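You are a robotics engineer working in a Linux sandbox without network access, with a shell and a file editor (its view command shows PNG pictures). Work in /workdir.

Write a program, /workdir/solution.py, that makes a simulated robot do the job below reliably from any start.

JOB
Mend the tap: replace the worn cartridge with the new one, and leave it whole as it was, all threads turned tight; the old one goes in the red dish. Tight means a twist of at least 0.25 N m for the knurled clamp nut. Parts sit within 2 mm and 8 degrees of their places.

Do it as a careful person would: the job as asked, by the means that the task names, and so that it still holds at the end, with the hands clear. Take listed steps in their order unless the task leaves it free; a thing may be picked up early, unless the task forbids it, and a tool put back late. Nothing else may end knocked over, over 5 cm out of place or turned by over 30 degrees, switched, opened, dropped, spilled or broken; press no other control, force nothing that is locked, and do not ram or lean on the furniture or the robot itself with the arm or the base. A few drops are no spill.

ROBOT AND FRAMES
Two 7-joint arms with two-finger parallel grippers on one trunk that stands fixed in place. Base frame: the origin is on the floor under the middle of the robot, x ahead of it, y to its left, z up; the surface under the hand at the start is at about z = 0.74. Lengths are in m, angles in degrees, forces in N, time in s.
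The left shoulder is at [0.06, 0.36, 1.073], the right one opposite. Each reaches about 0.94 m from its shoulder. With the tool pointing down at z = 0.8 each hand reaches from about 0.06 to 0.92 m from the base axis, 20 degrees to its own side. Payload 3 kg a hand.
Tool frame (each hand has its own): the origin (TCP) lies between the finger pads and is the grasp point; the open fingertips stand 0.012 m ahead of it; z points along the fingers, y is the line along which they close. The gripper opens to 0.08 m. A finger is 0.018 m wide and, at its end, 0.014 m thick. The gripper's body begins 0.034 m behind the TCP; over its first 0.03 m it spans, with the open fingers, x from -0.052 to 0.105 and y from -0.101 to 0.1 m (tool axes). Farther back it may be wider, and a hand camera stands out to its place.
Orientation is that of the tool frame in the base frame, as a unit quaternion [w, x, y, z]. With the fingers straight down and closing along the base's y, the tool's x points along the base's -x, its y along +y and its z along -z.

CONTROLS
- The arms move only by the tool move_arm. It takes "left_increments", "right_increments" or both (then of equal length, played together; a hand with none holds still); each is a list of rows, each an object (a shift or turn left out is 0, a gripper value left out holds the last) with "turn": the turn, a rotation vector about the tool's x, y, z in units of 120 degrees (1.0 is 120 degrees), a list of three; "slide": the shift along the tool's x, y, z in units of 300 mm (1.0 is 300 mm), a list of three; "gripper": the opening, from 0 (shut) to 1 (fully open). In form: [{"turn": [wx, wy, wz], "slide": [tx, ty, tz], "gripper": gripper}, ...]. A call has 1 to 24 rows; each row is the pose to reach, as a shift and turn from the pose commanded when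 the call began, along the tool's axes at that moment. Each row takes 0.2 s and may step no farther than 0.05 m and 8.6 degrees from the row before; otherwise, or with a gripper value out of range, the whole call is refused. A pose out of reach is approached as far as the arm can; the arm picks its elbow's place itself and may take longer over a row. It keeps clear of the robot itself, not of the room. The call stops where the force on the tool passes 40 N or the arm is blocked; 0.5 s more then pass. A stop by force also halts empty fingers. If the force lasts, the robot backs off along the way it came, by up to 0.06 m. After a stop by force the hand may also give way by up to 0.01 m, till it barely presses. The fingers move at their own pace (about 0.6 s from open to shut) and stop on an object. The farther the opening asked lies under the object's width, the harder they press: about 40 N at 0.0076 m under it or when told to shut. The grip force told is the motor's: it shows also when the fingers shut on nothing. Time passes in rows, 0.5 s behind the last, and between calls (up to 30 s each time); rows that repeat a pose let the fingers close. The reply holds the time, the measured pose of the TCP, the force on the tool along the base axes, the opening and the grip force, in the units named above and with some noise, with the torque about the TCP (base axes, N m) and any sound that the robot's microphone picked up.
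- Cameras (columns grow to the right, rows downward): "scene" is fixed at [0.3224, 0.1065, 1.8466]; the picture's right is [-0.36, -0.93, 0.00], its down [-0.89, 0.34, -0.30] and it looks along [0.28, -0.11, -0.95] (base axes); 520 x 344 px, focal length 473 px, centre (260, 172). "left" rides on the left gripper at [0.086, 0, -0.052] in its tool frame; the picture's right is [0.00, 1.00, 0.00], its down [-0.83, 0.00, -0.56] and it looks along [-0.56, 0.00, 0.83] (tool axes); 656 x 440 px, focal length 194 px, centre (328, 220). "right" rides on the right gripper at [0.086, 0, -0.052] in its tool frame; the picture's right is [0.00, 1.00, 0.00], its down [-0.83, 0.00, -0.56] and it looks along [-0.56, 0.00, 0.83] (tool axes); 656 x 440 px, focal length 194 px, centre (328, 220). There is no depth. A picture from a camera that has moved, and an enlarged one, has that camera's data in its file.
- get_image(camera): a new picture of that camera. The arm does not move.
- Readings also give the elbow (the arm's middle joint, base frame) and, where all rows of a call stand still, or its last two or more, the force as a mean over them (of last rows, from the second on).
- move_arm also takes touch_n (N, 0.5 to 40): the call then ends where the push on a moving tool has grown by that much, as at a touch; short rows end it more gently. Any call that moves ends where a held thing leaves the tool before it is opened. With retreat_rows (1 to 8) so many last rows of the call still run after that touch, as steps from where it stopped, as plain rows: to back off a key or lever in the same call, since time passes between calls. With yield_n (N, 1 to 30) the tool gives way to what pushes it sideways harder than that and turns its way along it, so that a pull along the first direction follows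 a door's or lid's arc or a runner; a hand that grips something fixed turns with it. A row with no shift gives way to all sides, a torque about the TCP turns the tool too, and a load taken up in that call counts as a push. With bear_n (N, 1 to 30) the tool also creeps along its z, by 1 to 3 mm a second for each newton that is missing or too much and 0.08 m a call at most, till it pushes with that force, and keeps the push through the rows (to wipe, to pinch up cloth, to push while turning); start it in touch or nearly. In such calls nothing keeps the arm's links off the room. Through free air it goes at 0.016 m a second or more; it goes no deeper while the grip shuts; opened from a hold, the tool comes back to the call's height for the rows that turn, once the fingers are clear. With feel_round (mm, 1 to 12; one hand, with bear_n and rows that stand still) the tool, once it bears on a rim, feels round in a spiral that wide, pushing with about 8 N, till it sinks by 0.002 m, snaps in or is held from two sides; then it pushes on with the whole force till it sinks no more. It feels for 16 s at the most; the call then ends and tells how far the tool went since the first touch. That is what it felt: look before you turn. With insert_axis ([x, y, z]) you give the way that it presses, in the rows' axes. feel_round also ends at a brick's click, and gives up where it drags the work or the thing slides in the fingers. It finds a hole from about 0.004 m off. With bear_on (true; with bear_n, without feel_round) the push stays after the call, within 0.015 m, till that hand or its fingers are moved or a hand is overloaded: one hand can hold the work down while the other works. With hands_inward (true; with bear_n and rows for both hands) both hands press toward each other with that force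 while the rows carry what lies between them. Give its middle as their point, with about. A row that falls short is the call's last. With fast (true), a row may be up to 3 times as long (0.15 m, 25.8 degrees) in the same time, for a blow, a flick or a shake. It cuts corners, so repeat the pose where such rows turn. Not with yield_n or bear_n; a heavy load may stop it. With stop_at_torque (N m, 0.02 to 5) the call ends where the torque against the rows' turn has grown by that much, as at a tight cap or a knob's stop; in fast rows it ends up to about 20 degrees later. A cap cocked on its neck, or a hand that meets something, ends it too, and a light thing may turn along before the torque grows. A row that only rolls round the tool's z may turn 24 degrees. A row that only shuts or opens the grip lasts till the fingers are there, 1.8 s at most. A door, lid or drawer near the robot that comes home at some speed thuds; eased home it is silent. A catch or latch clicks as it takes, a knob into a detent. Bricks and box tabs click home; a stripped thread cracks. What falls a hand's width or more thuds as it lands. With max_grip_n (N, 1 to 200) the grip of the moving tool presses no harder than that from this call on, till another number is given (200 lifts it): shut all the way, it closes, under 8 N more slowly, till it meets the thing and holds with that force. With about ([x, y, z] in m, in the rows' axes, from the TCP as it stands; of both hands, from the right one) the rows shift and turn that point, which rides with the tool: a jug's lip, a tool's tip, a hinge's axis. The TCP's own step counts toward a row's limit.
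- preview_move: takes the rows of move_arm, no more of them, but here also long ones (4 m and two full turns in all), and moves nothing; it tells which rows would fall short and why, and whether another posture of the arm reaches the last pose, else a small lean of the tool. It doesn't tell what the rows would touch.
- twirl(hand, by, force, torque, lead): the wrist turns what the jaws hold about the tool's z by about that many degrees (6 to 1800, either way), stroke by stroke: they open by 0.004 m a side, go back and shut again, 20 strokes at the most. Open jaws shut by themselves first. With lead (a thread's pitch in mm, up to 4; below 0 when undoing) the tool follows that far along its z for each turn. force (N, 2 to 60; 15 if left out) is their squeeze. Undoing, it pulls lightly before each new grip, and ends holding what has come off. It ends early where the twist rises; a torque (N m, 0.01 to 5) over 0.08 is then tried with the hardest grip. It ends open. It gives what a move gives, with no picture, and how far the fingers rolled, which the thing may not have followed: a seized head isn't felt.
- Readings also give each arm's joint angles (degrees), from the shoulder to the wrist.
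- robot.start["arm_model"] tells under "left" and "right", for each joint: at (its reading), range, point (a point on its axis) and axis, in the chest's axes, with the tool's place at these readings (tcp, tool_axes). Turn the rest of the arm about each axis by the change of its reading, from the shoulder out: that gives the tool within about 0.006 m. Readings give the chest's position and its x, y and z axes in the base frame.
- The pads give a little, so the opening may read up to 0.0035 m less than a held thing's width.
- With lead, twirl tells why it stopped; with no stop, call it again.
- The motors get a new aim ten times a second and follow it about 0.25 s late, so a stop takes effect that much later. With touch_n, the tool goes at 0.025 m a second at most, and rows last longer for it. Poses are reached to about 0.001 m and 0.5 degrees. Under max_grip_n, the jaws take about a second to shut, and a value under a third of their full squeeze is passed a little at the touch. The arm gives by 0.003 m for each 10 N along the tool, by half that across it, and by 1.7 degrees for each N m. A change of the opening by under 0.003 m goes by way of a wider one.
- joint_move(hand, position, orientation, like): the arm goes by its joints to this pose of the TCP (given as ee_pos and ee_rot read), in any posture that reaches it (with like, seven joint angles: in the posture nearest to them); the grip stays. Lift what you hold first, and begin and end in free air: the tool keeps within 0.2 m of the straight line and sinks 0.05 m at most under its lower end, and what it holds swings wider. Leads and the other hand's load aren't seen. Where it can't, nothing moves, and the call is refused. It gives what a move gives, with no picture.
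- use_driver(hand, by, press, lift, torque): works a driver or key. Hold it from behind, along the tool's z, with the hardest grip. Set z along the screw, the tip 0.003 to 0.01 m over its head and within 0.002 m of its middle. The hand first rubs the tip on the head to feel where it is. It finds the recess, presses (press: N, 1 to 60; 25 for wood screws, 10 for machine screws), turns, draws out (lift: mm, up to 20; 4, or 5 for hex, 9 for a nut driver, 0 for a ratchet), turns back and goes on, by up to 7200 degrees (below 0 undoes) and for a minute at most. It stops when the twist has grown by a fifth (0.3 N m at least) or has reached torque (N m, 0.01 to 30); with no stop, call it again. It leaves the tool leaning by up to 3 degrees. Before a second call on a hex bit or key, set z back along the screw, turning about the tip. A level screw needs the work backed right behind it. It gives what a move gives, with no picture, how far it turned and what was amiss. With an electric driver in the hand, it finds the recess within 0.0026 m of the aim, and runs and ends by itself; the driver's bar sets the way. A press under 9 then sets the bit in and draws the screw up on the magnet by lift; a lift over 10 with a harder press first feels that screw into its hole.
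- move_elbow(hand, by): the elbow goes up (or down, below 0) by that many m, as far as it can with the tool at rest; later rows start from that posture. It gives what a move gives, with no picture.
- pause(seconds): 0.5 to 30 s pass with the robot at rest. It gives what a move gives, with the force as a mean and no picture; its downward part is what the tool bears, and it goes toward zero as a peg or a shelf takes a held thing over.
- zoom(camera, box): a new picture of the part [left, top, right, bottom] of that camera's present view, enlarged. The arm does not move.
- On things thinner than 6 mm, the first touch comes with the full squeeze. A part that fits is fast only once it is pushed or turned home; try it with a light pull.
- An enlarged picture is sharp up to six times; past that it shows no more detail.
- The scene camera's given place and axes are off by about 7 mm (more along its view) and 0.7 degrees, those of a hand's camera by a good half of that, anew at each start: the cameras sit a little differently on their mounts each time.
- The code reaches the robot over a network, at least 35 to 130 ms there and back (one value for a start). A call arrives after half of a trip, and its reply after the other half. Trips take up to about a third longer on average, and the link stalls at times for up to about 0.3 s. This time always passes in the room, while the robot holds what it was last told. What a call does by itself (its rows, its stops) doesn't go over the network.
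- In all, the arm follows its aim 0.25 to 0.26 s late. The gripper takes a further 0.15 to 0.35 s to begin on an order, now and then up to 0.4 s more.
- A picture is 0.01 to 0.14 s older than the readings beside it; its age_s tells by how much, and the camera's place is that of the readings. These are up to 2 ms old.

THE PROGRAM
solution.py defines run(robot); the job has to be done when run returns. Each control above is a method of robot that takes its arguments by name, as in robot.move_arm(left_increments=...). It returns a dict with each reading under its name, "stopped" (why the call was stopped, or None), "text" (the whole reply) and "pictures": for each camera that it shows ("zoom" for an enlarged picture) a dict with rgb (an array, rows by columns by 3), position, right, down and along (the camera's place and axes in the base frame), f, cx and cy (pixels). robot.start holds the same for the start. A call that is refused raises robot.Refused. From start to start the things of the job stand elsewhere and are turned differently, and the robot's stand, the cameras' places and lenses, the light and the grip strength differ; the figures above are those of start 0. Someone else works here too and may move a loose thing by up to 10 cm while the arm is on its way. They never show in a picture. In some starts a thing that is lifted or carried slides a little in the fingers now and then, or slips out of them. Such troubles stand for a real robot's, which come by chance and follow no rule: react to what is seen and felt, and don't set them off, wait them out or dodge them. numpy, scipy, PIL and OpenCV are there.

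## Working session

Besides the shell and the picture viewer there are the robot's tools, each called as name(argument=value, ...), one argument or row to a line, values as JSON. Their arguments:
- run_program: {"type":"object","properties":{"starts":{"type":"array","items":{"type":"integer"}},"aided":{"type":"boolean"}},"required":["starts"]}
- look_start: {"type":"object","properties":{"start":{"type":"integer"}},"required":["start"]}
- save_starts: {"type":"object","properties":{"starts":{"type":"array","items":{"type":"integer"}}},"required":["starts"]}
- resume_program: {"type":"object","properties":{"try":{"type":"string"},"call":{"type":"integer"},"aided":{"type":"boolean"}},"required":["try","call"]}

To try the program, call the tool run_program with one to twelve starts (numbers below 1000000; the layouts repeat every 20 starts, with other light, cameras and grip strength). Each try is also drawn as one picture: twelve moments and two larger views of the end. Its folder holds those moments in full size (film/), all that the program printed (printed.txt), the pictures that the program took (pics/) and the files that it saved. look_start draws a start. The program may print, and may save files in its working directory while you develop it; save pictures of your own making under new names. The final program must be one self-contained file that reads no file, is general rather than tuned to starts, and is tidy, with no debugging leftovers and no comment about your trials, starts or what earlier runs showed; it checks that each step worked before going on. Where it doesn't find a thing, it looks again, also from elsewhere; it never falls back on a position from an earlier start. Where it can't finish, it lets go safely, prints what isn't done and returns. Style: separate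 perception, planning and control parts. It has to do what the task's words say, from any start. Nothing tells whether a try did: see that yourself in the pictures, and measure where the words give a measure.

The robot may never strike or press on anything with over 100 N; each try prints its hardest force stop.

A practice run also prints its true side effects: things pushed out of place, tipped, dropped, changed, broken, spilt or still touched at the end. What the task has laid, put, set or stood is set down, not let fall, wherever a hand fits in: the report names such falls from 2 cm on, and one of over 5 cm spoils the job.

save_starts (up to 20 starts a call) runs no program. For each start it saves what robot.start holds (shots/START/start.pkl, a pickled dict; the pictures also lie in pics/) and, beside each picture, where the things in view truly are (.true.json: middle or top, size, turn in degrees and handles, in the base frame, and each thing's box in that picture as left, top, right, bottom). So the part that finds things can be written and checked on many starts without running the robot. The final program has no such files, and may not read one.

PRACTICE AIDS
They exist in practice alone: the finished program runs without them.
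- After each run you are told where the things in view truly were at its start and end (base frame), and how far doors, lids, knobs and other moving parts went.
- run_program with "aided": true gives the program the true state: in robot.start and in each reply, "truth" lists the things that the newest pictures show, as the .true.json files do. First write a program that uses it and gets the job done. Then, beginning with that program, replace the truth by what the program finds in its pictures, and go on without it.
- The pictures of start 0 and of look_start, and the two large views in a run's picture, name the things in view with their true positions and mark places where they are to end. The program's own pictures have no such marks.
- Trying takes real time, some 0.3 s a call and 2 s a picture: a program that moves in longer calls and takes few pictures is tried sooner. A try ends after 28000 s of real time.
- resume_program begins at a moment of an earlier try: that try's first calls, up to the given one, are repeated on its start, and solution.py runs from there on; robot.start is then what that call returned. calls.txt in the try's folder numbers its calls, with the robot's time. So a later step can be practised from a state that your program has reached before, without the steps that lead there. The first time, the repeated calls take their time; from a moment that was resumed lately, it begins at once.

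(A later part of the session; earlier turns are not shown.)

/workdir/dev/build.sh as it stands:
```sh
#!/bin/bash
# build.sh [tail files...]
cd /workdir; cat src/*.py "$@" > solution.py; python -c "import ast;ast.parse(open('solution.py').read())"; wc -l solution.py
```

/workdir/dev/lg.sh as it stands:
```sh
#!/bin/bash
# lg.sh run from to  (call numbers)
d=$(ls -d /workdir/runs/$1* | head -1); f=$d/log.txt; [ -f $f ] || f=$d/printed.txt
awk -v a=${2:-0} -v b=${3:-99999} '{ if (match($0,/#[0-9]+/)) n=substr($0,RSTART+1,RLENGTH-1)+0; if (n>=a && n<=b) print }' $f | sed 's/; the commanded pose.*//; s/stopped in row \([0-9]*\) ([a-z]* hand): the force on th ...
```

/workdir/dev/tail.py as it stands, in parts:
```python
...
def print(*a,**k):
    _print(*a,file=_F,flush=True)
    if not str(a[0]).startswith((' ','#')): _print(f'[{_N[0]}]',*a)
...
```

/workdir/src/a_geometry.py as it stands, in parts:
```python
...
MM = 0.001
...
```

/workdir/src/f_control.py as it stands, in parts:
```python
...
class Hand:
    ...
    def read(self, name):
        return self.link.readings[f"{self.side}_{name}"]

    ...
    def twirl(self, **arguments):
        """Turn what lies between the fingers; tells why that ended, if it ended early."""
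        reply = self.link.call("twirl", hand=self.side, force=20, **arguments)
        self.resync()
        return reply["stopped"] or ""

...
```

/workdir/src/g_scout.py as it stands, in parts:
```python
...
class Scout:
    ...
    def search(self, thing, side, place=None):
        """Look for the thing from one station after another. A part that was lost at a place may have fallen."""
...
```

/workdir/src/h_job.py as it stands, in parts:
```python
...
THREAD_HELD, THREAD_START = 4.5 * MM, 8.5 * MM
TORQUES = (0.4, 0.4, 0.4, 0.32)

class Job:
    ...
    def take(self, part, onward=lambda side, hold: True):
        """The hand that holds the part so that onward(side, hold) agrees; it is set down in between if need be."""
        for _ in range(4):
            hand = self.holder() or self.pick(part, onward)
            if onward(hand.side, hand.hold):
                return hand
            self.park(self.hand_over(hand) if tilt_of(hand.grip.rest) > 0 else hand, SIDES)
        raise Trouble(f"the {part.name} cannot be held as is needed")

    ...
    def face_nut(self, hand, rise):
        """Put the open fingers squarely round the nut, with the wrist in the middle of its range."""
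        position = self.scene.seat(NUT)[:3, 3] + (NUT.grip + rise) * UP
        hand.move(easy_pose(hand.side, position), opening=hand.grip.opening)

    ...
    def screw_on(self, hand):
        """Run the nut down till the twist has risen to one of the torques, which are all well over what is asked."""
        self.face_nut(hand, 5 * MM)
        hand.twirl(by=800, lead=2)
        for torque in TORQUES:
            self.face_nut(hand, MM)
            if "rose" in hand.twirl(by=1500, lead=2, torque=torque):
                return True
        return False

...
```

run_program(
  starts=[7,10,12],
  aided=true,
)

```text
start 7: the program ran to its end; ended at 880 s after 321 calls; force stops 0; side effects: none; picture: runs/038_start7/film.png
truly, at the start (base frame, m): mixer tap middle [0.575, -0.013, 0.798], turned -62.0 degrees; new cartridge middle [0.514, 0.362, 0.777], turned -127.0 degrees; chrome dome cover middle [0.562, 0.012, 0.859], turned -62.0 degrees; tap lever middle [0.578, -0.019, 0.892], turned -62.0 degrees; mixer scrap top [0.674, -0.252, 0.744], turned -60.0 degrees; red dish middle [0.674, -0.252, 0.751], turned -60.0 degrees; grey parts tray middle [0.659, 0.312, 0.746], turned -93.0 degrees
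truly, at the end (base frame, m): mixer tap middle [0.574, -0.013, 0.798], turned -63.0 degrees; new cartridge middle [0.561, 0.012, 0.856], turned 117.0 degrees; chrome dome cover middle [0.561, 0.012, 0.859], turned -100.0 degrees; knurled clamp nut middle [0.562, 0.012, 0.855], turned -74.0 degrees; tap lever middle [0.577, -0.019, 0.892], turned -63.0 degrees; worn cartridge middle [0.673, -0.248, 0.762], turned -53.0 degrees; mixer scrap top [0.674, -0.252, 0.744], turned -60.0 degrees
[109] INJECT drop worn cartridge 0.023 tilt [-2.  0.  0.] at [0.5621 0.0128 0.9378]
[111] Trying to put the worn cartridge in the red dish: the worn cartridge slipped out of the fingers.
[189] INJECT drop new cartridge 0.043 tilt [-35.  18.   0.] at [0.5126 0.3607 0.8538]
[191] Trying to fit the new cartridge: the new cartridge slipped out of the fingers.
[321] The tap is mended.

start 10: the program ran to its end; ended at 809 s after 304 calls; force stops 0; side effects: none; picture: runs/038_start10/film.png
truly, at the start (base frame, m): mixer tap middle [0.705, -0.114, 0.798], turned -113.0 degrees; new cartridge middle [0.656, 0.114, 0.78], turned -119.0 degrees; chrome dome cover middle [0.716, -0.089, 0.859], turned -113.0 degrees; tap lever middle [0.702, -0.121, 0.892], turned -113.0 degrees; mixer scrap top [0.618, -0.316, 0.744], turned -109.0 degrees; grey parts tray middle [0.648, 0.194, 0.746], turned -119.0 degrees; tap leaflet middle [0.957, 0.036, 0.873], turned -78.0 degrees; red dish middle [0.618, -0.316, 0.751], turned -109.0 degrees
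truly, at the end (base frame, m): mixer tap middle [0.705, -0.114, 0.798], turned -113.0 degrees; new cartridge middle [0.715, -0.09, 0.856], turned -113.0 degrees; chrome dome cover middle [0.715, -0.09, 0.859], turned -106.0 degrees; knurled clamp nut middle [0.716, -0.089, 0.855], turned -99.0 degrees; tap lever middle [0.702, -0.121, 0.892], turned -113.0 degrees; worn cartridge middle [0.619, -0.327, 0.762], turned -108.0 degrees; mixer scrap top [0.618, -0.316, 0.744], turned -109.0 degrees
[108] INJECT drop worn cartridge 0.027 tilt [-3.  4.  0.] at [ 0.7163 -0.0887  0.9422]
[110] Trying to put the worn cartridge in the red dish: the worn cartridge slipped out of the fingers.
[150] INJECT drop new cartridge 0.033 tilt [ 27. -18.   0.] at [0.6556 0.1146 0.8474]
[152] Trying to fit the new cartridge: the new cartridge slipped out of the fingers.
[216] Trying to fit the clamp nut: the clamp nut is not where it was.
[304] The tap is mended.

start 12: the program ran to its end; ended at 965 s after 350 calls; force stops 0; side effects: none; picture: runs/038_start12/film.png
truly, at the start (base frame, m): mixer tap middle [0.509, -0.031, 0.798], turned -66.0 degrees; new cartridge middle [0.559, 0.183, 0.78], turned 81.0 degrees; chrome dome cover middle [0.498, -0.006, 0.859], turned -66.0 degrees; tap lever middle [0.512, -0.037, 0.892], turned -66.0 degrees; mixer scrap top [0.575, -0.221, 0.744], turned -84.0 degrees; red dish middle [0.575, -0.221, 0.751], turned -84.0 degrees; grey parts tray middle [0.519, 0.271, 0.746], turned -68.0 degrees; tap leaflet middle [0.835, -0.065, 0.873], turned -76.0 degrees; paddle wheel middle [0.775, -0.395, 0.769], turned -100.0 degrees
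truly, at the end (base frame, m): mixer tap middle [0.509, -0.028, 0.798], turned -70.0 degrees; new cartridge middle [0.5, -0.003, 0.856], turned 109.0 degrees; chrome dome cover middle [0.5, -0.003, 0.859], turned -65.0 degrees; knurled clamp nut middle [0.5, -0.002, 0.855], turned -73.0 degrees; tap lever middle [0.512, -0.034, 0.892], turned -70.0 degrees; worn cartridge middle [0.579, -0.223, 0.762], turned 103.0 degrees; mixer scrap top [0.575, -0.221, 0.744], turned -84.0 degrees
[113] INJECT drop worn cartridge 0.036 tilt [ 3. -2.  0.] at [ 0.4987 -0.0055  0.95  ]
[115] Trying to put the worn cartridge in the red dish: the worn cartridge slipped out of the fingers.
[187] INJECT drop new cartridge 0.044 tilt [-42.   4.  -0.] at [0.559  0.1825 0.8593]
[189] Trying to fit the new cartridge: the new cartridge slipped out of the fingers.
[350] The tap is mended.
```

```bash
cd /workdir; dev/lg.sh 038_start7 111 245 | grep -v "fit_around1\|joint_move" | cut -c1-170 | head -70
```

```text
 #111 t=306 r set_fingers [] p=[0.5671, 0.0122, 0.9681] F=[0.1, 0.3, -0.1] Tz=-0.04 w=0.054 g=0.0 
Trying to put the worn cartridge in the red dish: the worn cartridge slipped out of the fingers.
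#111 t=306 discard [] []
#111 t=306 pick ['worn cartridge'] []
 #121 fit_again1 tap s=0.47 p=[0.5618 0.0115 0.7396] yaw=-62.4 err [-0.7 0.5 0.1] tyaw -62.0
 #121 fit_on_tap3 worn cartridge s=0.03 p=[0.5615 0.0118 0.8184] yaw=-52.9 tilt=0.2 gap [-0.3 0.3 -1.2] err [112.4 1.7 96.6] tyaw -77.0 ttilt 89
 #121 fit_askew3 worn cartridge s=0.10 p=[0.5599 0.0172 0.823 ] yaw=-61.5 tilt=11.7 err [112.7 0.1 100.5] tyaw -77.0 ttilt 89
 #121 fit_askew3 worn cartridge s=0.10 p=[0.5599 0.0172 0.823 ] yaw=-61.5 tilt=11.7 err [112.7 0.1 100.5] tyaw -77.0 ttilt 89
 #140 fit_around3 worn cartridge s=0.16 p=[0.4517 0.0104 0.7571] yaw=-73.1 tilt=90.0 err [-32. -10.2 -0.9] tyaw -77.0 ttilt 89
 #140 fit_askew3 worn cartridge s=0.21 p=[0.4519 0.0104 0.7565] yaw=-73.5 tilt=92.6 err [-31.8 -10.2 -3.1] tyaw -77.0 ttilt 89
 #154 fit_around3 worn cartridge s=0.28 p=[ 0.4149 -0.0017 0.7571] yaw=108.0 tilt=90.0 err [ 0.3 -0.5 -0.9] tyaw -77.0 ttilt 89
 #154 fit_askew3 worn cartridge s=0.36 p=[ 0.4148 -0.0008 0.7551] yaw=107.4 tilt=89.0 err [ 0.5 -0.1 -2.2] tyaw -77.0 ttilt 89
 #159 fit_again1 worn cartridge s=0.34 p=[ 0.415 -0.0009 0.7551] yaw=107.6 tilt=89.0 err [ 0.6 -0. -2.2] tyaw -77.0 ttilt 89
 #161 fit_again1 worn cartridge s=0.33 p=[ 0.4166 -0.0006 0.7551] yaw=107.9 tilt=89.0 err [ 2.2 0.4 -2.2] tyaw -77.0 ttilt 89
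 #163 t=464 r play ['touch_n'] p=[0.4257, 0.0019, 0.7549] F=[-0.3, -0.5, -0.3] Tz=0.0 w=0.054 g=0.0 
 #164 t=465 r set_fingers [] p=[0.4255, 0.0021, 0.755] F=[0.0, -0.1, -0.2] Tz=-0.03 w=0.0337 g=24.8 
 #165 t=467 r play ['touch_n'] p=[0.4254, 0.0026, 0.7748] F=[-0.3, -0.1, -0.5] Tz=-0.03 w=0.0337 g=24.9 
 #168 fit_again1 red dish s=0.57 p=[ 0.674 -0.2518 0.7396] yaw=30.3 err [-0. 0.2 -0.7] tyaw -60.0
 #171 fit_held1 worn cartridge s=0.50 p=[ 0.6444 -0.2664 0.8034] yaw=126.6 tilt=91.3 change [-0.4 0.1 -1.3] [-0. 1.3 0.6] hold [ 9. 0.1 -1.6] err [ 0.4 1.3 -1.4] tyaw -49
 #172 t=480 r play ['touch_n'] p=[0.6521, -0.2638, 0.7692] F=[-0.7, 0.3, -0.5] Tz=0.02 w=0.0337 g=25.0 
 #173 t=482 r play ['touch_n'] p=[0.6523, -0.2637, 0.7593] F=[-0.7, 0.9, -0.5] Tz=-0.03 w=0.0337 g=25.2 TOUCH7
 #174 t=484 r set_fingers [] p=[0.6523, -0.2637, 0.7593] F=[-0.1, 0.1, -0.1] Tz=-0.01 w=0.0532 g=0.0 
 #176 fit_again1 worn cartridge s=0.39 p=[ 0.6433 -0.2699 0.7611] yaw=127.5 tilt=90.0 err [-0.9 0.2 -0.9] tyaw -53.0 ttilt 90
 #177 fit_again1 red dish s=0.46 p=[ 0.6736 -0.2518 0.7396] yaw=30.2 err [-0.4 0.2 -0.7] tyaw -60.0
#177 t=486 fit ['new cartridge'] []
#177 t=486 pick ['new cartridge'] []
 #181 fit_again1 new cartridge s=0.39 p=[0.5133 0.3619 0.7396] yaw=54.0 err [-0.7 -0.1 -1.2] tyaw -127.0
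 #183 fit_again1 new cartridge s=0.39 p=[0.5133 0.3614 0.7396] yaw=53.5 err [-0.7 -0.6 -1.2] tyaw -127.0
 #185 t=504 l play ['touch_n'] p=[0.5134, 0.3611, 0.7913] F=[1.0, 0.8, -0.7] Tz=0.0 w=0.0542 g=0.1 
 #186 t=505 l set_fingers [] p=[0.5135, 0.3612, 0.7915] F=[0.0, 0.5, 1.0] Tz=0.03 w=0.0234 g=25.9 
 #187 t=507 l play ['touch_n'] p=[0.5132, 0.3609, 0.811] F=[0.2, 0.6, -0.3] Tz=-0.02 w=0.0234 g=26.1 
INJECT drop new cartridge 0.043 tilt [-35. 18. 0.] at [0.5126 0.3607 0.8538]
 #191 t=514 l set_fingers [] p=[0.5192, 0.3603, 0.8849] F=[-0.1, 0.5, -0.3] Tz=0.02 w=0.0543 g=0.0 
Trying to fit the new cartridge: the new cartridge slipped out of the fingers.
#191 t=514 fit ['new cartridge'] []
#191 t=514 pick ['new cartridge'] []
 #202 fit_around3 new cartridge s=0.36 p=[0.511 0.3479 0.7571] yaw=151.4 tilt=90.0 err [-0.7 0.7 -0.9] tyaw 151.0 ttilt 90
 #202 fit_askew3 new cartridge s=0.36 p=[0.511 0.3479 0.7571] yaw=151.4 tilt=90.0 err [-0.7 0.7 -0.9] tyaw 151.0 ttilt 90
 #205 fit_again1 new cartridge s=0.47 p=[0.5114 0.3473 0.7571] yaw=151.3 tilt=90.0 err [-0.1 0.1 -0.9] tyaw 151.0 ttilt 90
 #207 fit_again1 new cartridge s=0.42 p=[0.5119 0.3488 0.7571] yaw=151.3 tilt=90.0 err [ 0.3 1.6 -0.9] tyaw 151.0 ttilt 90
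 #209 t=568 l play ['touch_n'] p=[0.517, 0.3566, 0.7574] F=[0.9, -0.3, -1.1] Tz=0.0 w=0.0535 g=0.1 
 #210 t=570 l set_fingers [] p=[0.517, 0.3565, 0.7573] F=[0.1, 0.4, 0.0] Tz=-0.02 w=0.0338 g=30.4 
 #211 t=572 l play ['touch_n'] p=[0.5169, 0.3571, 0.7773] F=[-0.6, -0.7, -0.5] Tz=0.03 w=0.0338 g=30.7 
#213 t=576 hand_over [] ['left']
 #215 fit_held1 new cartridge s=0.51 p=[0.5104 0.2492 1.1504] yaw=90.2 tilt=90.3 change [-0.5 -0.3 -0.5] [ 0.1 0.6 -0.4] hold [ 8.8 -0.3 -0.2] err [ 1.6 -0.7 0.2] tyaw 93
 #220 t=591 r play ['touch_n'] p=[0.5206, -0.0283, 1.0995] F=[0.0, -1.2, 0.1] Tz=0.02 w=0.0539 g=0.1 
 #221 t=592 r set_fingers [] p=[0.5204, -0.0283, 1.0995] F=[-1.0, 0.0, -0.4] Tz=-0.01 w=0.0243 g=28.0 
 #222 t=594 l set_fingers [] p=[0.5203, -0.0002, 1.0695] F=[-0.8, 0.4, -0.8] Tz=0.0 w=0.053 g=0.1 
#226 t=604 park [] ['right']
 #230 fit_held1 new cartridge s=0.39 p=[ 0.502 -0.1578 0.779 ] yaw=-25.4 tilt=0.4 change [ 0. -0.1 0.3] [ 0.1 -0. 5.5] hold [ 0.6 0.2 52.7] err [-0.2 0.1 -0.8] tyaw 63.0 
 #231 t=615 r play ['touch_n'] p=[0.4997, -0.1589, 0.8019] F=[0.3, -0.7, -0.8] Tz=-0.05 w=0.0236 g=26.6 
 #232 t=617 r play ['touch_n'] p=[0.5006, -0.1601, 0.7923] F=[-0.2, -0.8, -0.2] Tz=-0.04 w=0.0236 g=27.1 TOUCH7
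 #233 t=618 r set_fingers [] p=[0.5005, -0.1602, 0.7923] F=[-0.3, -0.5, 0.6] Tz=-0.01 w=0.0537 g=0.1 
 #235 fit_again1 new cartridge s=0.45 p=[ 0.5007 -0.1612 0.7396] yaw=-111.7 err [ 0.7 -0.2 -1.2] tyaw 68.0
#235 t=620 pick ['new cartridge'] []
 #237 fit_again1 new cartridge s=0.43 p=[ 0.5005 -0.1619 0.7396] yaw=-111.8 err [ 0.5 -0.9 -1.2] tyaw 68.0
 #239 fit_again1 new cartridge s=0.43 p=[ 0.5004 -0.1617 0.7396] yaw=-111.9 err [ 0.4 -0.7 -1.2] tyaw 68.0
 #241 t=630 r play ['touch_n'] p=[0.5008, -0.1616, 0.792] F=[-0.3, 0.3, 0.1] Tz=0.03 w=0.0537 g=0.0 
 #242 t=632 r set_fingers [] p=[0.5007, -0.1616, 0.7919] F=[0.4, -0.4, 0.1] Tz=0.01 w=0.0237 g=29.0 
 #243 t=634 r play ['touch_n'] p=[0.4987, -0.1615, 0.812] F=[-0.2, 0.8, -1.2] Tz=0.0 w=0.0237 g=29.0 
#244 t=636 seat [] ['right']
```

```bash
cd /workdir; dev/lg.sh 038_start12 115 350 | grep -v "fit_around1\|joint_move\|set_fingers\|askew" | cut -c1-150 | head -80
```

```text
Trying to put the worn cartridge in the red dish: the worn cartridge slipped out of the fingers.
#115 t=308 discard [] []
#115 t=308 pick ['worn cartridge'] []
 #125 fit_again1 tap s=0.45 p=[ 0.4983 -0.0057 0.7396] yaw=-66.5 err [0.1 0.5 0.1] tyaw -66.0
 #125 fit_on_tap3 worn cartridge s=0.05 p=[ 0.4983 -0.0057 0.8224] yaw=31.1 tilt=0.5 gap [-0. 0. 2.8] err [ 58.5 -129.9 100.6] tyaw 62.0 ttilt 90
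 #136 fit_around3 worn cartridge s=0.21 p=[0.4082 0.1404 0.7571] yaw=62.2 tilt=90.0 err [ 0.2 -0.5 -0.9] tyaw 62.0 ttilt 90
 #139 fit_again1 worn cartridge s=0.29 p=[0.4082 0.1401 0.7573] yaw=66.3 tilt=92.1 err [ 0.3 -0.7 -2.1] tyaw 62.0 ttilt 90
 #147 fit_again3 worn cartridge s=0.26 p=[0.4075 0.1402 0.7573] yaw=67.0 tilt=92.1 err [-0.2 -0.3 -2.1] tyaw 62.0 ttilt 90
 #151 fit_again1 worn cartridge s=0.24 p=[0.4097 0.1394 0.7573] yaw=66.3 tilt=92.1 err [ 1.7 -1.4 -2.1] tyaw 62.0 ttilt 90
 #159 fit_again3 worn cartridge s=0.29 p=[0.4074 0.1404 0.7573] yaw=66.8 tilt=92.1 err [-0.4 -0.2 -2.1] tyaw 62.0 ttilt 90
 #163 t=446 l play ['touch_n'] p=[0.4143, 0.1365, 0.7565] F=[-1.0, 0.1, -0.2] Tz=-0.02 w=0.0531 g=0.0 
 #165 t=450 l play ['touch_n'] p=[0.4149, 0.1369, 0.7765] F=[-0.7, 0.8, -1.1] Tz=-0.01 w=0.034 g=31.5 
 #168 fit_again1 red dish s=0.48 p=[ 0.5755 -0.2208 0.7396] yaw=6.4 err [ 0.5 0.2 -0.6] tyaw -84.0
 #171 fit_held1 worn cartridge s=0.44 p=[ 0.5475 -0.2308 0.8017] yaw=100.9 tilt=88.9 change [-2.2 -0.1 0.1] [-0. -1.1 -0.2] hold [ 5.7 -0.1 -0.6] err 
 #172 t=465 l play ['touch_n'] p=[0.5514, -0.2305, 0.7708] F=[-0.7, -0.5, 0.4] Tz=-0.01 w=0.034 g=31.9 
 #173 t=467 l play ['touch_n'] p=[0.5508, -0.2291, 0.7608] F=[0.2, -0.2, 0.8] Tz=-0.04 w=0.034 g=31.5 TOUCH7
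 #176 fit_again1 worn cartridge s=0.42 p=[ 0.5434 -0.2303 0.7611] yaw=102.9 tilt=90.0 err [-0.3 0.8 -0.9] tyaw 103.0 ttilt 90
 #177 fit_again1 red dish s=0.45 p=[ 0.5756 -0.2207 0.7396] yaw=6.3 err [ 0.6 0.3 -0.6] tyaw -84.0
#177 t=471 fit ['new cartridge'] []
#177 t=471 pick ['new cartridge'] []
 #179 fit_again1 new cartridge s=0.35 p=[0.5585 0.1832 0.7436] yaw=80.5 err [-0.5 0.2 -0.1] tyaw 81.0
 #181 fit_again1 new cartridge s=0.40 p=[0.5584 0.1827 0.7436] yaw=80.7 err [-0.6 -0.3 -0.1] tyaw 81.0
 #183 t=484 l play ['touch_n'] p=[0.5594, 0.1823, 0.796] F=[0.4, 0.9, 0.8] Tz=-0.01 w=0.0537 g=0.1 
 #185 t=487 l play ['touch_n'] p=[0.5587, 0.1834, 0.8161] F=[0.1, 0.4, -1.1] Tz=-0.02 w=0.0239 g=28.9 
INJECT drop new cartridge 0.044 tilt [-42. 4. -0.] at [0.559 0.1825 0.8593]
Trying to fit the new cartridge: the new cartridge slipped out of the fingers.
#189 t=494 fit ['new cartridge'] []
#189 t=494 pick ['new cartridge'] []
 #201 fit_around3 new cartridge s=0.29 p=[0.5076 0.1798 0.7611] yaw=166.5 tilt=90.0 err [-0.9 0. -0.9] tyaw -14.0 ttilt 90
 #204 fit_again1 new cartridge s=0.46 p=[0.5076 0.1801 0.7592] yaw=162.6 tilt=89.0 err [-0.2 0.2 -2.2] tyaw -14.0 ttilt 90
 #206 fit_again1 new cartridge s=0.29 p=[0.5089 0.182 0.7592] yaw=163.4 tilt=89.0 err [ 0.6 2.2 -2.2] tyaw -14.0 ttilt 90
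 #214 fit_again3 new cartridge s=0.37 p=[0.5074 0.1804 0.7592] yaw=162.7 tilt=89.0 err [-0.5 0.5 -2.2] tyaw -14.0 ttilt 90
 #218 t=579 l play ['touch_n'] p=[0.5115, 0.1985, 0.7597] F=[-0.2, -0.1, -0.7] Tz=-0.01 w=0.054 g=0.0 
 #220 t=583 l play ['touch_n'] p=[0.5118, 0.1989, 0.7796] F=[-1.3, -0.4, -0.5] Tz=0.02 w=0.0335 g=31.5 
#221 t=585 hand_over [] ['left']
 #223 fit_held1 new cartridge s=0.51 p=[0.5025 0.2498 1.1519] yaw=91.8 tilt=90.6 change [-1. -0.2 -2.3] [ 0.1 1.8 -0.1] hold [17.6 -0.1 -1.8] err [ 1.
 #228 t=601 r play ['touch_n'] p=[0.5195, -0.0209, 1.0946] F=[0.0, 0.6, 0.0] Tz=0.0 w=0.0539 g=0.2 
#234 t=614 park [] ['right']
 #238 fit_held1 new cartridge s=0.36 p=[ 0.3985 -0.1194 0.7752] yaw=-100.6 tilt=0.4 change [0. 0.6 4.3] [-0.3 0. 0.8] hold [ 0.7 0.2 56.4] err [-0.2 0
 #239 t=624 r play ['touch_n'] p=[0.4, -0.1208, 0.8066] F=[0.7, 0.0, -0.5] Tz=0.0 w=0.0234 g=26.5 
 #240 t=626 r play ['touch_n'] p=[0.4003, -0.1204, 0.7958] F=[0.4, -0.9, 0.9] Tz=0.02 w=0.0234 g=27.0 TOUCH8
 #243 fit_again1 new cartridge s=0.39 p=[ 0.3983 -0.1215 0.7396] yaw=-99.8 err [-0.7 0.5 -1.1] tyaw 80.0
#243 t=630 pick ['new cartridge'] []
 #245 fit_again1 new cartridge s=0.39 p=[ 0.3983 -0.1216 0.7396] yaw=-99.9 err [-0.7 0.4 -1.1] tyaw 80.0
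 #247 fit_again1 new cartridge s=0.39 p=[ 0.3983 -0.1215 0.7396] yaw=-99.7 err [-0.7 0.5 -1.1] tyaw 80.0
 #249 t=640 r play ['touch_n'] p=[0.3982, -0.1219, 0.7913] F=[0.0, -0.1, 0.2] Tz=0.0 w=0.0546 g=0.1 
 #251 t=643 r play ['touch_n'] p=[0.3978, -0.1219, 0.8105] F=[-0.2, 0.4, 0.0] Tz=0.01 w=0.0239 g=27.6 
#252 t=645 seat [] ['right']
 #254 fit_again1 tap s=0.45 p=[ 0.4976 -0.0059 0.7396] yaw=-66.5 err [-0.6 0.3 0.1] tyaw -66.0
 #256 fit_held1 new cartridge s=0.36 p=[ 0.4971 -0.0061 0.8691] yaw=-67.0 tilt=0.3 change [ 0. 0.3 -0.1] [0. 0. 0.3] hold [-0.5 0.2 51.6] err [-0.1 -0
 #257 t=655 r play ['touch_n'] p=[0.498, -0.0064, 0.8713] F=[-0.2, -0.4, 0.3] Tz=-0.02 w=0.0239 g=27.6 TOUCH19
 #259 fit_on_tap1 new cartridge s=0.38 p=[ 0.4978 -0.0063 0.8197] yaw=-66.4 tilt=0.3 gap [ 0.2 -0.4 0.1] err [-0.4 -0.2 -1. ] tyaw 114.0
#260 t=659 fit ['clamp nut'] []
#260 t=659 pick ['clamp nut'] []
 #262 fit_again1 clamp nut s=0.56 p=[ 0.4305 -0.2221 0.7396] yaw=-79.9 err [-0.5 -0.1 -0.4] tyaw -80.0
 #264 fit_again1 clamp nut s=0.49 p=[ 0.4305 -0.2213 0.7396] yaw=-79.3 err [-0.5 0.7 -0.4] tyaw -80.0
 #266 t=670 r play ['touch_n'] p=[0.4311, -0.2216, 0.7554] F=[-0.3, -0.6, 0.9] Tz=-0.04 w=0.078 g=0.1 
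 #268 t=673 r play ['touch_n'] p=[0.4307, -0.2217, 0.7751] F=[-1.0, -0.2, -0.2] Tz=0.01 w=0.0472 g=26.3 
#269 t=675 seat [] ['right']
 #271 fit_again1 tap s=0.43 p=[ 0.498 -0.006 0.7396] yaw=-66.5 err [-0.2 0.2 0.1] tyaw -66.0
 #273 fit_held1 clamp nut s=0.45 p=[ 0.4981 -0.0049 0.9025] yaw=-51.3 tilt=0.4 change [-1. 0.4 0.8] [-0.3 -0.1 -0.1] hold [-0.9 0.4 16.5] err [ 0.1 1.
 #275 fit_held1 clamp nut s=0.45 p=[ 0.4978 -0.0059 0.9033] yaw=-51.2 tilt=0.1 change [ 0. 0. -0.] [-0. -0. -0.1] hold [-0.9 0.4 16.5] err [-0.2 1.1 -
 #276 t=686 r play ['touch_n'] p=[0.4984, -0.0064, 0.872] F=[-0.2, 1.3, -0.1] Tz=0.0 w=0.0472 g=26.0 TOUCH18
 >> chest axes: [[1.0, 0.0, 0.0], [0.0, 1.0, 0.0], [0.0, 0.0, 1.0]] | fingers rolled: 800.0 | strokes: 6
 #279 t=746 r twirl ['hand', 'force', 'by', 'lead'] p=[0.4981, -0.0057, 0.8637] F=[1.2, -0.6, -0.5] Tz=0.0 w=0.0713 g=0.0 800.0 [48.4, 20.9, -9.3, 124
 >> chest axes: [[1.0, 0.0, 0.0], [0.0, 1.0, 0.0], [0.0, 0.0, 1.0]] | fingers rolled: 683.0 | strokes: 8
 #281 t=821 r twirl ['hand', 'force', 'by', 'lead', 'torque'] p=[0.4904, -0.021, 0.8633] F=[-1.3, -0.2, 0.3] Tz=0.02 w=0.0728 g=0.0 683.0 [35.1, 18.8,
 >> chest axes: [[1.0, 0.0, 0.0], [0.0, 1.0, 0.0], [0.0, 0.0, 1.0]] | fingers rolled: 22.0 | strokes: 2 | stopped: the twist at the wrist rose to the 
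 #283 t=838 r twirl ['hand', 'force', 'by', 'lead', 'torque'] p=[0.4981, -0.0055, 0.8629] F=[-0.4, -0.7, 0.0] Tz=-0.04 w=0.0731 g=0.1 the twist at the
 #284 fit_on_tap1 clamp nut s=0.34 p=[ 0.4996 -0.0023 0.8475] yaw=-62.5 tilt=0.7 gap [ 1.6 3.7 -0.1] err [-0.4 -0.2 -0.5] tyaw -73.0
 #293 fit_again1 tap s=0.43 p=[ 0.4997 -0.0018 0.7396] yaw=-70.0 err [-0.1 0.8 0.1] tyaw -70.0
 #293 fit_on_tap3 clamp nut s=0.41 p=[ 0.4998 -0.0023 0.847 ] yaw=-70.0 tilt=0.4 gap [ 0.1 -0.5 -0.6] err [-0.2 -0.3 -1. ] tyaw -73.0
#293 t=856 fit ['dome cover'] []
#293 t=856 pick ['dome cover'] []
 #296 fit_again1 dome cover s=0.40 p=[ 0.5505 -0.3703 0.7396] yaw=-90.9 err [-0.5 -0.3 0.6] tyaw -99.0
 #300 fit_again1 dome cover s=0.39 p=[ 0.5505 -0.3698 0.7396] yaw=-91.9 err [-0.5 0.2 0.6] tyaw -99.0
 #302 t=877 r play ['touch_n'] p=[0.5504, -0.3696, 0.7549] F=[0.6, 0.6, 0.5] Tz=0.0 w=0.0798 g=0.0 
 #304 t=881 r play ['touch_n'] p=[0.5501, -0.3696, 0.7743] F=[-0.3, 0.3, -1.2] Tz=0.01 w=0.0549 g=28.3 
#306 t=884 seat [] ['right']
 #308 fit_again1 tap s=0.43 p=[ 0.4998 -0.0024 0.7396] yaw=-70.0 err [0. 0.2 0.1] tyaw -70.0
```

```bash
cd /workdir; grep -n "twirl\|>>" runs/038_start*/log.txt | cut -c1-330 | sed 's/chest axes.*\]\] |//; s/runs.038_//; s/log.txt//; s/\[.hand.*lead.//'; cat runs/038_start12/calls.txt | sed -n 276,286p; ls runs/038_start12/film
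```

```text
start10/:38:      >>  fingers rolled: -890.0 | strokes: 6
start10/:39:      #87 t=233 r twirl ] p=[0.7157, -0.0892, 0.8673] F=[0.3, 0.0, 0.7] Tz=0.0 w=0.0733 g=0.1   -890.0 [-7.6, 49.7, 38.9, 86.3, -35.4, 56.4, -196.4]
start10/:40:      >>  fingers rolled: -360.0 | strokes: 3 | stopped: it has come off its thread and is still held
start10/:41:      #88 t=266 r twirl ] p=[0.716, -0.0894, 0.8742] F=[0.7, 0.1, -0.1] Tz=0.02 w=0.0488 g=18.6  it has come off its thread and is still held -360.0 [-8.4, 49.6, 40.2, 86.1, -35.8, 57.3, -196.4]
start10/:146:      >>  fingers rolled: 800.0 | strokes: 6
start10/:147:      #249 t=669 r twirl ] p=[0.7154, -0.0889, 0.8631] F=[0.3, 0.1, -0.3] Tz=0.01 w=0.0734 g=0.0   800.0 [25.7, 42.1, -4.1, 87.8, 4.0, 50.1, 33.3]
start10/:148:      >>  fingers rolled: 313.0 | strokes: 4 | stopped: the twist at the wrist rose to the torque asked for
start10/:149:      #251 t=704 r twirl , 'torque'] p=[0.7158, -0.0894, 0.8614] F=[0.2, 0.0, -0.6] Tz=0.0 w=0.0728 g=0.1  the twist at the wrist rose to the torque asked for 313.0 [26.2, 42.5, -4.7, 87.4, 4.4, 50.4, 47.3]
start12/:42:      >>  fingers rolled: -900.0 | strokes: 6
start12/:43:      #91 t=230 r twirl ] p=[0.4981, -0.0057, 0.8673] F=[-0.1, 0.3, 0.1] Tz=0.02 w=0.0736 g=0.0   -900.0 [-10.5, 31.0, 49.4, 122.9, -35.5, 41.0, -201.2]
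start12/:44:      >>  fingers rolled: -360.0 | strokes: 3 | stopped: it has come off its thread and is still held
start12/:45:      #92 t=263 r twirl ] p=[0.4982, -0.0059, 0.8739] F=[0.1, 0.9, 0.2] Tz=0.02 w=0.0484 g=19.1  it has come off its thread and is still held -360.0 [-13.5, 31.9, 52.8, 122.8, -37.2, 42.7, -200.0]
start12/:153:      >>  fingers rolled: 800.0 | strokes: 6
start12/:154:      #279 t=746 r twirl ] p=[0.4981, -0.0057, 0.8637] F=[1.2, -0.6, -0.5] Tz=0.0 w=0.0713 g=0.0   800.0 [48.4, 20.9, -9.3, 124.8, 5.8, 34.4, 32.0]
start12/:155:      >>  fingers rolled: 683.0 | strokes: 8
start12/:156:      #281 t=821 r twirl , 'torque'] p=[0.4904, -0.021, 0.8633] F=[-1.3, -0.2, 0.3] Tz=0.02 w=0.0728 g=0.0   683.0 [35.1, 18.8, 3.1, 127.8, -2.0, 33.5, -14.0]
start12/:157:      >>  fingers rolled: 22.0 | strokes: 2 | stopped: the twist at the wrist rose to the torque asked for
start12/:158:      #283 t=838 r twirl , 'torque'] p=[0.4981, -0.0055, 0.8629] F=[-0.4, -0.7, 0.0] Tz=-0.04 w=0.0731 g=0.1  the twist at the wrist rose to the torque asked for 22.0 [34.0, 21.1, 4.9, 124.2, -3.1, 35.4, -18.2]
start7/:36:      >>  fingers rolled: -890.0 | strokes: 6
start7/:37:      #86 t=224 l twirl ] p=[0.562, 0.011, 0.8667] F=[0.3, 0.5, 0.1] Tz=-0.01 w=0.0713 g=0.1   -890.0 [52.5, 28.2, -18.3, 113.4, 13.4, 40.7, 118.6]
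start7/:38:      >>  fingers rolled: -360.0 | strokes: 3 | stopped: it has come off its thread and is still held
start7/:39:      #87 t=257 l twirl ] p=[0.5626, 0.0124, 0.8742] F=[-0.2, -0.4, 0.0] Tz=-0.01 w=0.0469 g=18.6  it has come off its thread and is still held -360.0 [56.4, 28.0, -22.6, 113.6, 16.1, 41.3, 117.1]
start7/:157:      >>  fingers rolled: 800.0 | strokes: 6
start7/:158:      #271 t=742 l twirl ] p=[0.5622, 0.0108, 0.8649] F=[0.0, -0.4, 0.1] Tz=0.0 w=0.0721 g=0.0   800.0 [5.6, 31.3, 30.5, 112.5, -22.5, 42.7, -111.8]
start7/:159:      >>  fingers rolled: 314.0 | strokes: 4 | stopped: the twist at the wrist rose to the torque asked for
start7/:160:      #273 t=776 l twirl , 'torque'] p=[0.5618, 0.0116, 0.8611] F=[0.1, 0.2, -0.6] Tz=-0.01 w=0.0732 g=0.1  the twist at the wrist rose to the torque asked for 314.0 [0.3, 33.2, 36.1, 113.0, -28.9, 42.5, -130.7]
276 686.2 s move_arm
277 687.5 s move_arm
278 688.7 s move_arm
279 745.6 s twirl
280 749.1 s move_arm
281 821.0 s twirl
282 823.4 s move_arm
283 838.5 s twirl
284 838.5 s zoom
285 841.0 s move_arm
286 843.1 s move_arm
00_0s.png
01_29s.png
02_57s.png
03_90s.png
04_119s.png
05_152s.png
06_279s.png
07_362s.png
08_456s.png
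09_601s.png
10_821s.png
11_965s.png
```

View /workdir/runs/038_start12/film/10_821s.png

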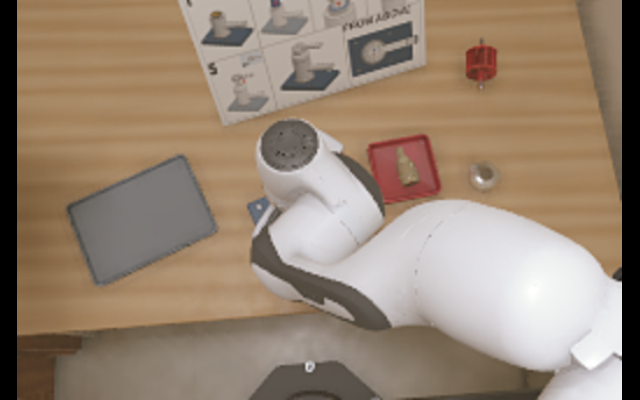

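```bash
cd /workdir; grep -h "twirl.*torque'" runs/0[23]*/log.txt runs/0[012]*/printed.txt 2>/dev/null | grep -v ">>" | sed 's/\[.hand.*lead.//' | cut -c1-175 | head -50; grep -h "#27[35] \|#284\|#293" runs/038_start12/log.txt | cut -c1-220
```

```text
      #166 t=452 twirl , 'torque'] p=[0.5153, -0.1204, 0.8616] F=[0.2, -0.1, -1.1] Tz=-0.01 w=0.0711 g=0.1   1090.0
      #167 t=513 twirl , 'torque'] p=[0.515, -0.1201, 0.8619] F=[-0.7, -0.2, 0.4] Tz=-0.01 w=0.0712 g=0.1  the twist at the wrist rose to the torque asked for 204.0
      #150 t=436 twirl , 'torque'] p=[0.6751, -0.0708, 0.862] F=[0.3, 0.0, 0.0] Tz=-0.02 w=0.0722 g=0.0   1070.0
      #151 t=461 twirl , 'torque'] p=[0.6756, -0.0705, 0.8619] F=[-0.6, -0.7, 1.0] Tz=-0.01 w=0.0709 g=0.1  the twist at the wrist rose to the torque asked for 21.0
      #178 t=534 l twirl , 'torque'] p=[0.6957, 0.0177, 0.8611] F=[0.0, -0.8, -1.3] Tz=-0.01 w=0.0731 g=0.0  the twist at the wrist rose to the torque asked for 484.0 [23.7, 4
      #159 t=477 r twirl , 'torque'] p=[0.6749, -0.0712, 0.8613] F=[0.1, -1.2, 0.7] Tz=-0.01 w=0.0716 g=0.0  the twist at the wrist rose to the torque asked for 300.0 [13.8, 3
      #334 t=952 r twirl , 'torque'] p=[0.6289, 0.0636, 0.8617] F=[-0.2, 0.6, -0.2] Tz=0.0 w=0.0728 g=0.1  the twist at the wrist rose to the torque asked for 312.0 [37.5, 42.
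      #251 t=704 r twirl , 'torque'] p=[0.7158, -0.0894, 0.8614] F=[0.2, 0.0, -0.6] Tz=0.0 w=0.0728 g=0.1  the twist at the wrist rose to the torque asked for 313.0 [26.2, 42.
      #281 t=821 r twirl , 'torque'] p=[0.4904, -0.021, 0.8633] F=[-1.3, -0.2, 0.3] Tz=0.02 w=0.0728 g=0.0   683.0 [35.1, 18.8, 3.1, 127.8, -2.0, 33.5, -14.0]
      #283 t=838 r twirl , 'torque'] p=[0.4981, -0.0055, 0.8629] F=[-0.4, -0.7, 0.0] Tz=-0.04 w=0.0731 g=0.1  the twist at the wrist rose to the torque asked for 22.0 [34.0, 2
      #273 t=776 l twirl , 'torque'] p=[0.5618, 0.0116, 0.8611] F=[0.1, 0.2, -0.6] Tz=-0.01 w=0.0732 g=0.1  the twist at the wrist rose to the torque asked for 314.0 [0.3, 33.
      #154 t=443 twirl , 'torque'] p=[0.6241, -0.0472, 0.8618] F=[0.4, -0.8, 0.8] Tz=0.02 w=0.0735 g=0.1   1080.0
      #155 t=468 twirl , 'torque'] p=[0.6242, -0.0474, 0.8619] F=[1.3, 0.6, -0.6] Tz=0.01 w=0.073 g=0.1  the twist at the wrist rose to the torque asked for 31.0
      #190 t=705 twirl , 'torque'] p=[0.6241, -0.0475, 0.8614] F=[-0.1, 0.3, -0.1] Tz=-0.04 w=0.071 g=0.1   1070.0
      #191 t=728 twirl , 'torque'] p=[0.6239, -0.0471, 0.8613] F=[0.3, 0.5, 0.4] Tz=0.01 w=0.071 g=0.0  the twist at the wrist rose to the torque asked for 21.0
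      #222 t=958 twirl , 'torque'] p=[0.6241, -0.0476, 0.8637] F=[-0.1, -0.3, 0.1] Tz=0.04 w=0.0708 g=0.0   1070.0
      #223 t=982 twirl , 'torque'] p=[0.6239, -0.0477, 0.8639] F=[0.0, 0.3, -0.4] Tz=0.0 w=0.0708 g=0.2  the twist at the wrist rose to the torque asked for 21.0
      #223 t=501 twirl , 'torque'] p=[0.5157, -0.1205, 0.8621] F=[0.6, 0.3, -0.4] Tz=-0.03 w=0.0736 g=0.1   1090.0
      #224 t=567 twirl , 'torque'] p=[0.5144, -0.121, 0.8641] F=[0.1, 0.6, -0.9] Tz=-0.01 w=0.0734 g=0.1   362.0
      #225 t=598 twirl , 'torque'] p=[0.5144, -0.1209, 0.864] F=[2.3, -0.9, 0.2] Tz=-0.23 w=0.0472 g=19.3  the arm has no room for the strokes 2.0
      #226 t=628 twirl , 'torque'] p=[0.5144, -0.1209, 0.864] F=[-0.4, -0.1, 1.6] Tz=0.02 w=0.0472 g=19.1  the arm has no room for the strokes 2.0
      #249 t=848 twirl , 'torque'] p=[0.514, -0.1214, 0.8621] F=[0.0, 0.1, 0.3] Tz=0.02 w=0.0718 g=0.0   1090.0
      #250 t=873 twirl , 'torque'] p=[0.5143, -0.1203, 0.8619] F=[0.2, -0.3, -0.7] Tz=0.0 w=0.0712 g=0.1  the twist at the wrist rose to the torque asked for 31.0
      #151 t=450 twirl , 'torque'] p=[0.7156, -0.0889, 0.8607] F=[0.4, 0.1, -0.2] Tz=0.01 w=0.0737 g=0.1   1070.0
      #152 t=475 twirl , 'torque'] p=[0.7155, -0.0897, 0.8605] F=[0.0, -1.3, -0.5] Tz=0.02 w=0.0735 g=0.1  the twist at the wrist rose to the torque asked for 37.0
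      #167 t=450 twirl , 'torque'] p=[0.6267, 0.0522, 0.8632] F=[-0.3, -0.2, -0.7] Tz=0.0 w=0.0727 g=0.0   1080.0
      #168 t=474 twirl , 'torque'] p=[0.6265, 0.0523, 0.8633] F=[0.0, 1.4, 0.6] Tz=0.04 w=0.072 g=0.1  the twist at the wrist rose to the torque asked for 21.0
      #207 t=490 twirl , 'torque'] p=[0.4981, -0.0057, 0.8619] F=[0.7, -0.7, 0.1] Tz=-0.01 w=0.0722 g=0.1   1040.0
      #208 t=516 twirl , 'torque'] p=[0.4979, -0.0056, 0.8618] F=[-0.4, 1.4, 0.0] Tz=0.03 w=0.0719 g=0.0  the twist at the wrist rose to the torque asked for 65.0
      #204 t=486 twirl , 'torque'] p=[0.6215, -0.0145, 0.8618] F=[-1.2, -0.3, 0.2] Tz=0.0 w=0.0736 g=0.2   1080.0
      #205 t=523 twirl , 'torque'] p=[0.6214, -0.0142, 0.8621] F=[0.3, 0.4, -0.2] Tz=-0.01 w=0.0731 g=0.1  the twist at the wrist rose to the torque asked for 100.0
      #167 t=446 twirl , 'torque'] p=[0.5819, -0.1072, 0.8618] F=[0.0, 0.4, 0.0] Tz=0.03 w=0.0714 g=0.1   1080.0
      #168 t=469 twirl , 'torque'] p=[0.5833, -0.1077, 0.8614] F=[0.3, 0.4, -0.1] Tz=-0.01 w=0.0714 g=0.1  the twist at the wrist rose to the torque asked for 11.0
      #170 t=548 twirl , 'torque'] p=[0.4427, -0.0176, 0.8632] F=[-0.9, 0.4, -0.7] Tz=0.0 w=0.0724 g=0.1  the twist at the wrist rose to the torque asked for 1042.0
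      #160 t=464 twirl , 'torque'] p=[0.6063, -0.1122, 0.8621] F=[0.7, 0.2, 0.2] Tz=-0.03 w=0.072 g=0.1   1080.0
      #161 t=488 twirl , 'torque'] p=[0.6067, -0.1118, 0.8617] F=[-0.9, 0.2, 0.3] Tz=0.01 w=0.0715 g=0.1  the twist at the wrist rose to the torque asked for 21.0
      #247 t=590 twirl , 'torque'] p=[0.5617, 0.012, 0.8627] F=[0.8, 0.4, -0.6] Tz=0.01 w=0.0734 g=0.1   1080.0
      #248 t=613 twirl , 'torque'] p=[0.5619, 0.0122, 0.8627] F=[-0.3, -0.8, 0.0] Tz=-0.01 w=0.0732 g=0.0  the twist at the wrist rose to the torque asked for 11.0
   #273 fit_held1 clamp nut s=0.45 p=[ 0.4981 -0.0049  0.9025] yaw=-51.3 tilt=0.4 change [-1.   0.4  0.8] [-0.3 -0.1 -0.1] hold [-0.9  0.4 16.5] err [ 0.1  1.1 -1.5] tyaw -52.0 ttilt 1 (0.3s)
   #275 fit_held1 clamp nut s=0.45 p=[ 0.4978 -0.0059  0.9033] yaw=-51.2 tilt=0.1 change [ 0.  0. -0.] [-0.  -0.  -0.1] hold [-0.9  0.4 16.5] err [-0.2  1.1 -0.7] tyaw -52.0 ttilt 0 (0.3s)
   #284 fit_on_tap1 clamp nut s=0.34 p=[ 0.4996 -0.0023  0.8475] yaw=-62.5 tilt=0.7 gap [ 1.6  3.7 -0.1] err [-0.4 -0.2 -0.5] tyaw -73.0 ttilt 0 (0.4s)
   #293 fit_again1 tap s=0.43 p=[ 0.4997 -0.0018  0.7396] yaw=-70.0 tilt=0.0  err [-0.1  0.8  0.1] tyaw -70.0 ttilt 0 (1.2s)
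   #293 fit_on_tap3 clamp nut s=0.41 p=[ 0.4998 -0.0023  0.847 ] yaw=-70.0 tilt=0.4 gap [ 0.1 -0.5 -0.6] err [-0.2 -0.3 -1. ] tyaw -73.0 ttilt 0 (1.2s)
   #293 fit_askew3 clamp nut s=0.41 p=[ 0.4998 -0.0023  0.847 ] yaw=-70.0 tilt=0.4  err [-0.2 -0.3 -1. ] tyaw -73.0 ttilt 0 (4.0s)
#293 t=856 fit ['dome cover'] []
#293 t=856 pick ['dome cover'] []
```

```bash
cd /workdir; python - <<'EOF'
def sub(f,a,b):
    s=open(f).read(); assert s.count(a)==1,(f,a,s.count(a)); open(f,'w').write(s.replace(a,b))
sub('src/h_job.py','TORQUES = (0.4, 0.4, 0.4, 0.32)','TORQUE = 0.33')
sub('src/h_job.py','''        """Run the nut down till the twist has risen to one of the torques, which are all well over what is asked."""
''','''        """Run the nut down and tighten it, somewhat over what is asked; tells whether the twist rose that far."""
''')
sub('src/h_job.py','''        for torque in TORQUES:
            self.face_nut(hand, MM)
            if "rose" in hand.twirl(by=1500, lead=2, torque=torque):''','''        for _ in range(4):
            self.face_nut(hand, MM)
            if "torque asked" in hand.twirl(by=360, lead=2, torque=TORQUE):''')
EOF
cat > dev/sum.py <<'EOF'
import sys,re,glob
import numpy as np
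for d in sorted(glob.glob('/workdir/runs/'+sys.argv[1]+'*'),key=lambda s:int(s.split('start')[-1])):
    try: L=open(d+'/log.txt').read().split('\n')
    except OSError: continue
    def ty(l): return float(re.search(r'tyaw (\S+)',l).group(1)) if 'tyaw' in l else np.nan
    a=b=None; tw=[]; tap=[]
    for l in L:
        if 'fit_held' in l and 'clamp nut' in l: a=ty(l); tw=[]
        if 'fit_on_tap' in l and 'clamp nut' in l: b=ty(l)
        if ' twirl ' in l and '>>' not in l: tw.append(re.search(r'(\S+) \[[^\[]*$',l).group(1)+('*' if 'asked' in l else ''))
        if 'fit_again' in l and ' tap s' in l: tap.append(ty(l))
    g=max(float(x) for x in re.findall(r' g=(\S+)',' '.join(L)))
    sc={}
    for l in L:
        m=re.search(r'(fit_again|fit_held|fit_on_tap)1 (\w+).* s=(\S+)',l)
        if m: sc.setdefault(m[1][4:],[]).append((float(m[3]),m[2]))
    print(d.split('/')[-1],'past',None if a is None or b is None else (a-b)%360,tw,'tap',tap[-1]-tap[0],'g',g,{k:min(v) for k,v in sc.items()},'3v',sum('fit_again3' in l or 'fit_on_tap3' in l for l in L),'feel',sum('feel_round' in l for l in L),[l[:60] for l in L if 'leant' in l or 'blocked' in l or 'thud' in l or 'crack' in l][:3])
EOF
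python dev/sum.py 038; dev/build.sh dev/tail.py
```

```text
038_start7 past 14.0 ['800.0', '314.0*'] tap -1.0 g 30.8 {'again': (0.33, 'worn'), 'held': (0.34, 'lever'), 'on_tap': (0.33, 'dome')} 3v 1 feel 2 ['      #110 t=305 r play [] p=[0.567, 0.0121, 0.9682] F=[-0.4']
038_start10 past 15.0 ['800.0', '313.0*'] tap 0.0 g 38.0 {'again': (0.01, 'clamp'), 'held': (0.28, 'worn'), 'on_tap': (0.29, 'dome')} 3v 3 feel 1 []
038_start12 past 21.0 ['800.0', '683.0', '22.0*'] tap -4.0 g 32.1 {'again': (0.24, 'worn'), 'held': (0.28, 'dome'), 'on_tap': (0.28, 'dome')} 3v 6 feel 1 ['      #114 t=307 r play [] p=[0.5036, -0.0054, 0.9798] F=[0.']
1808 solution.py
```

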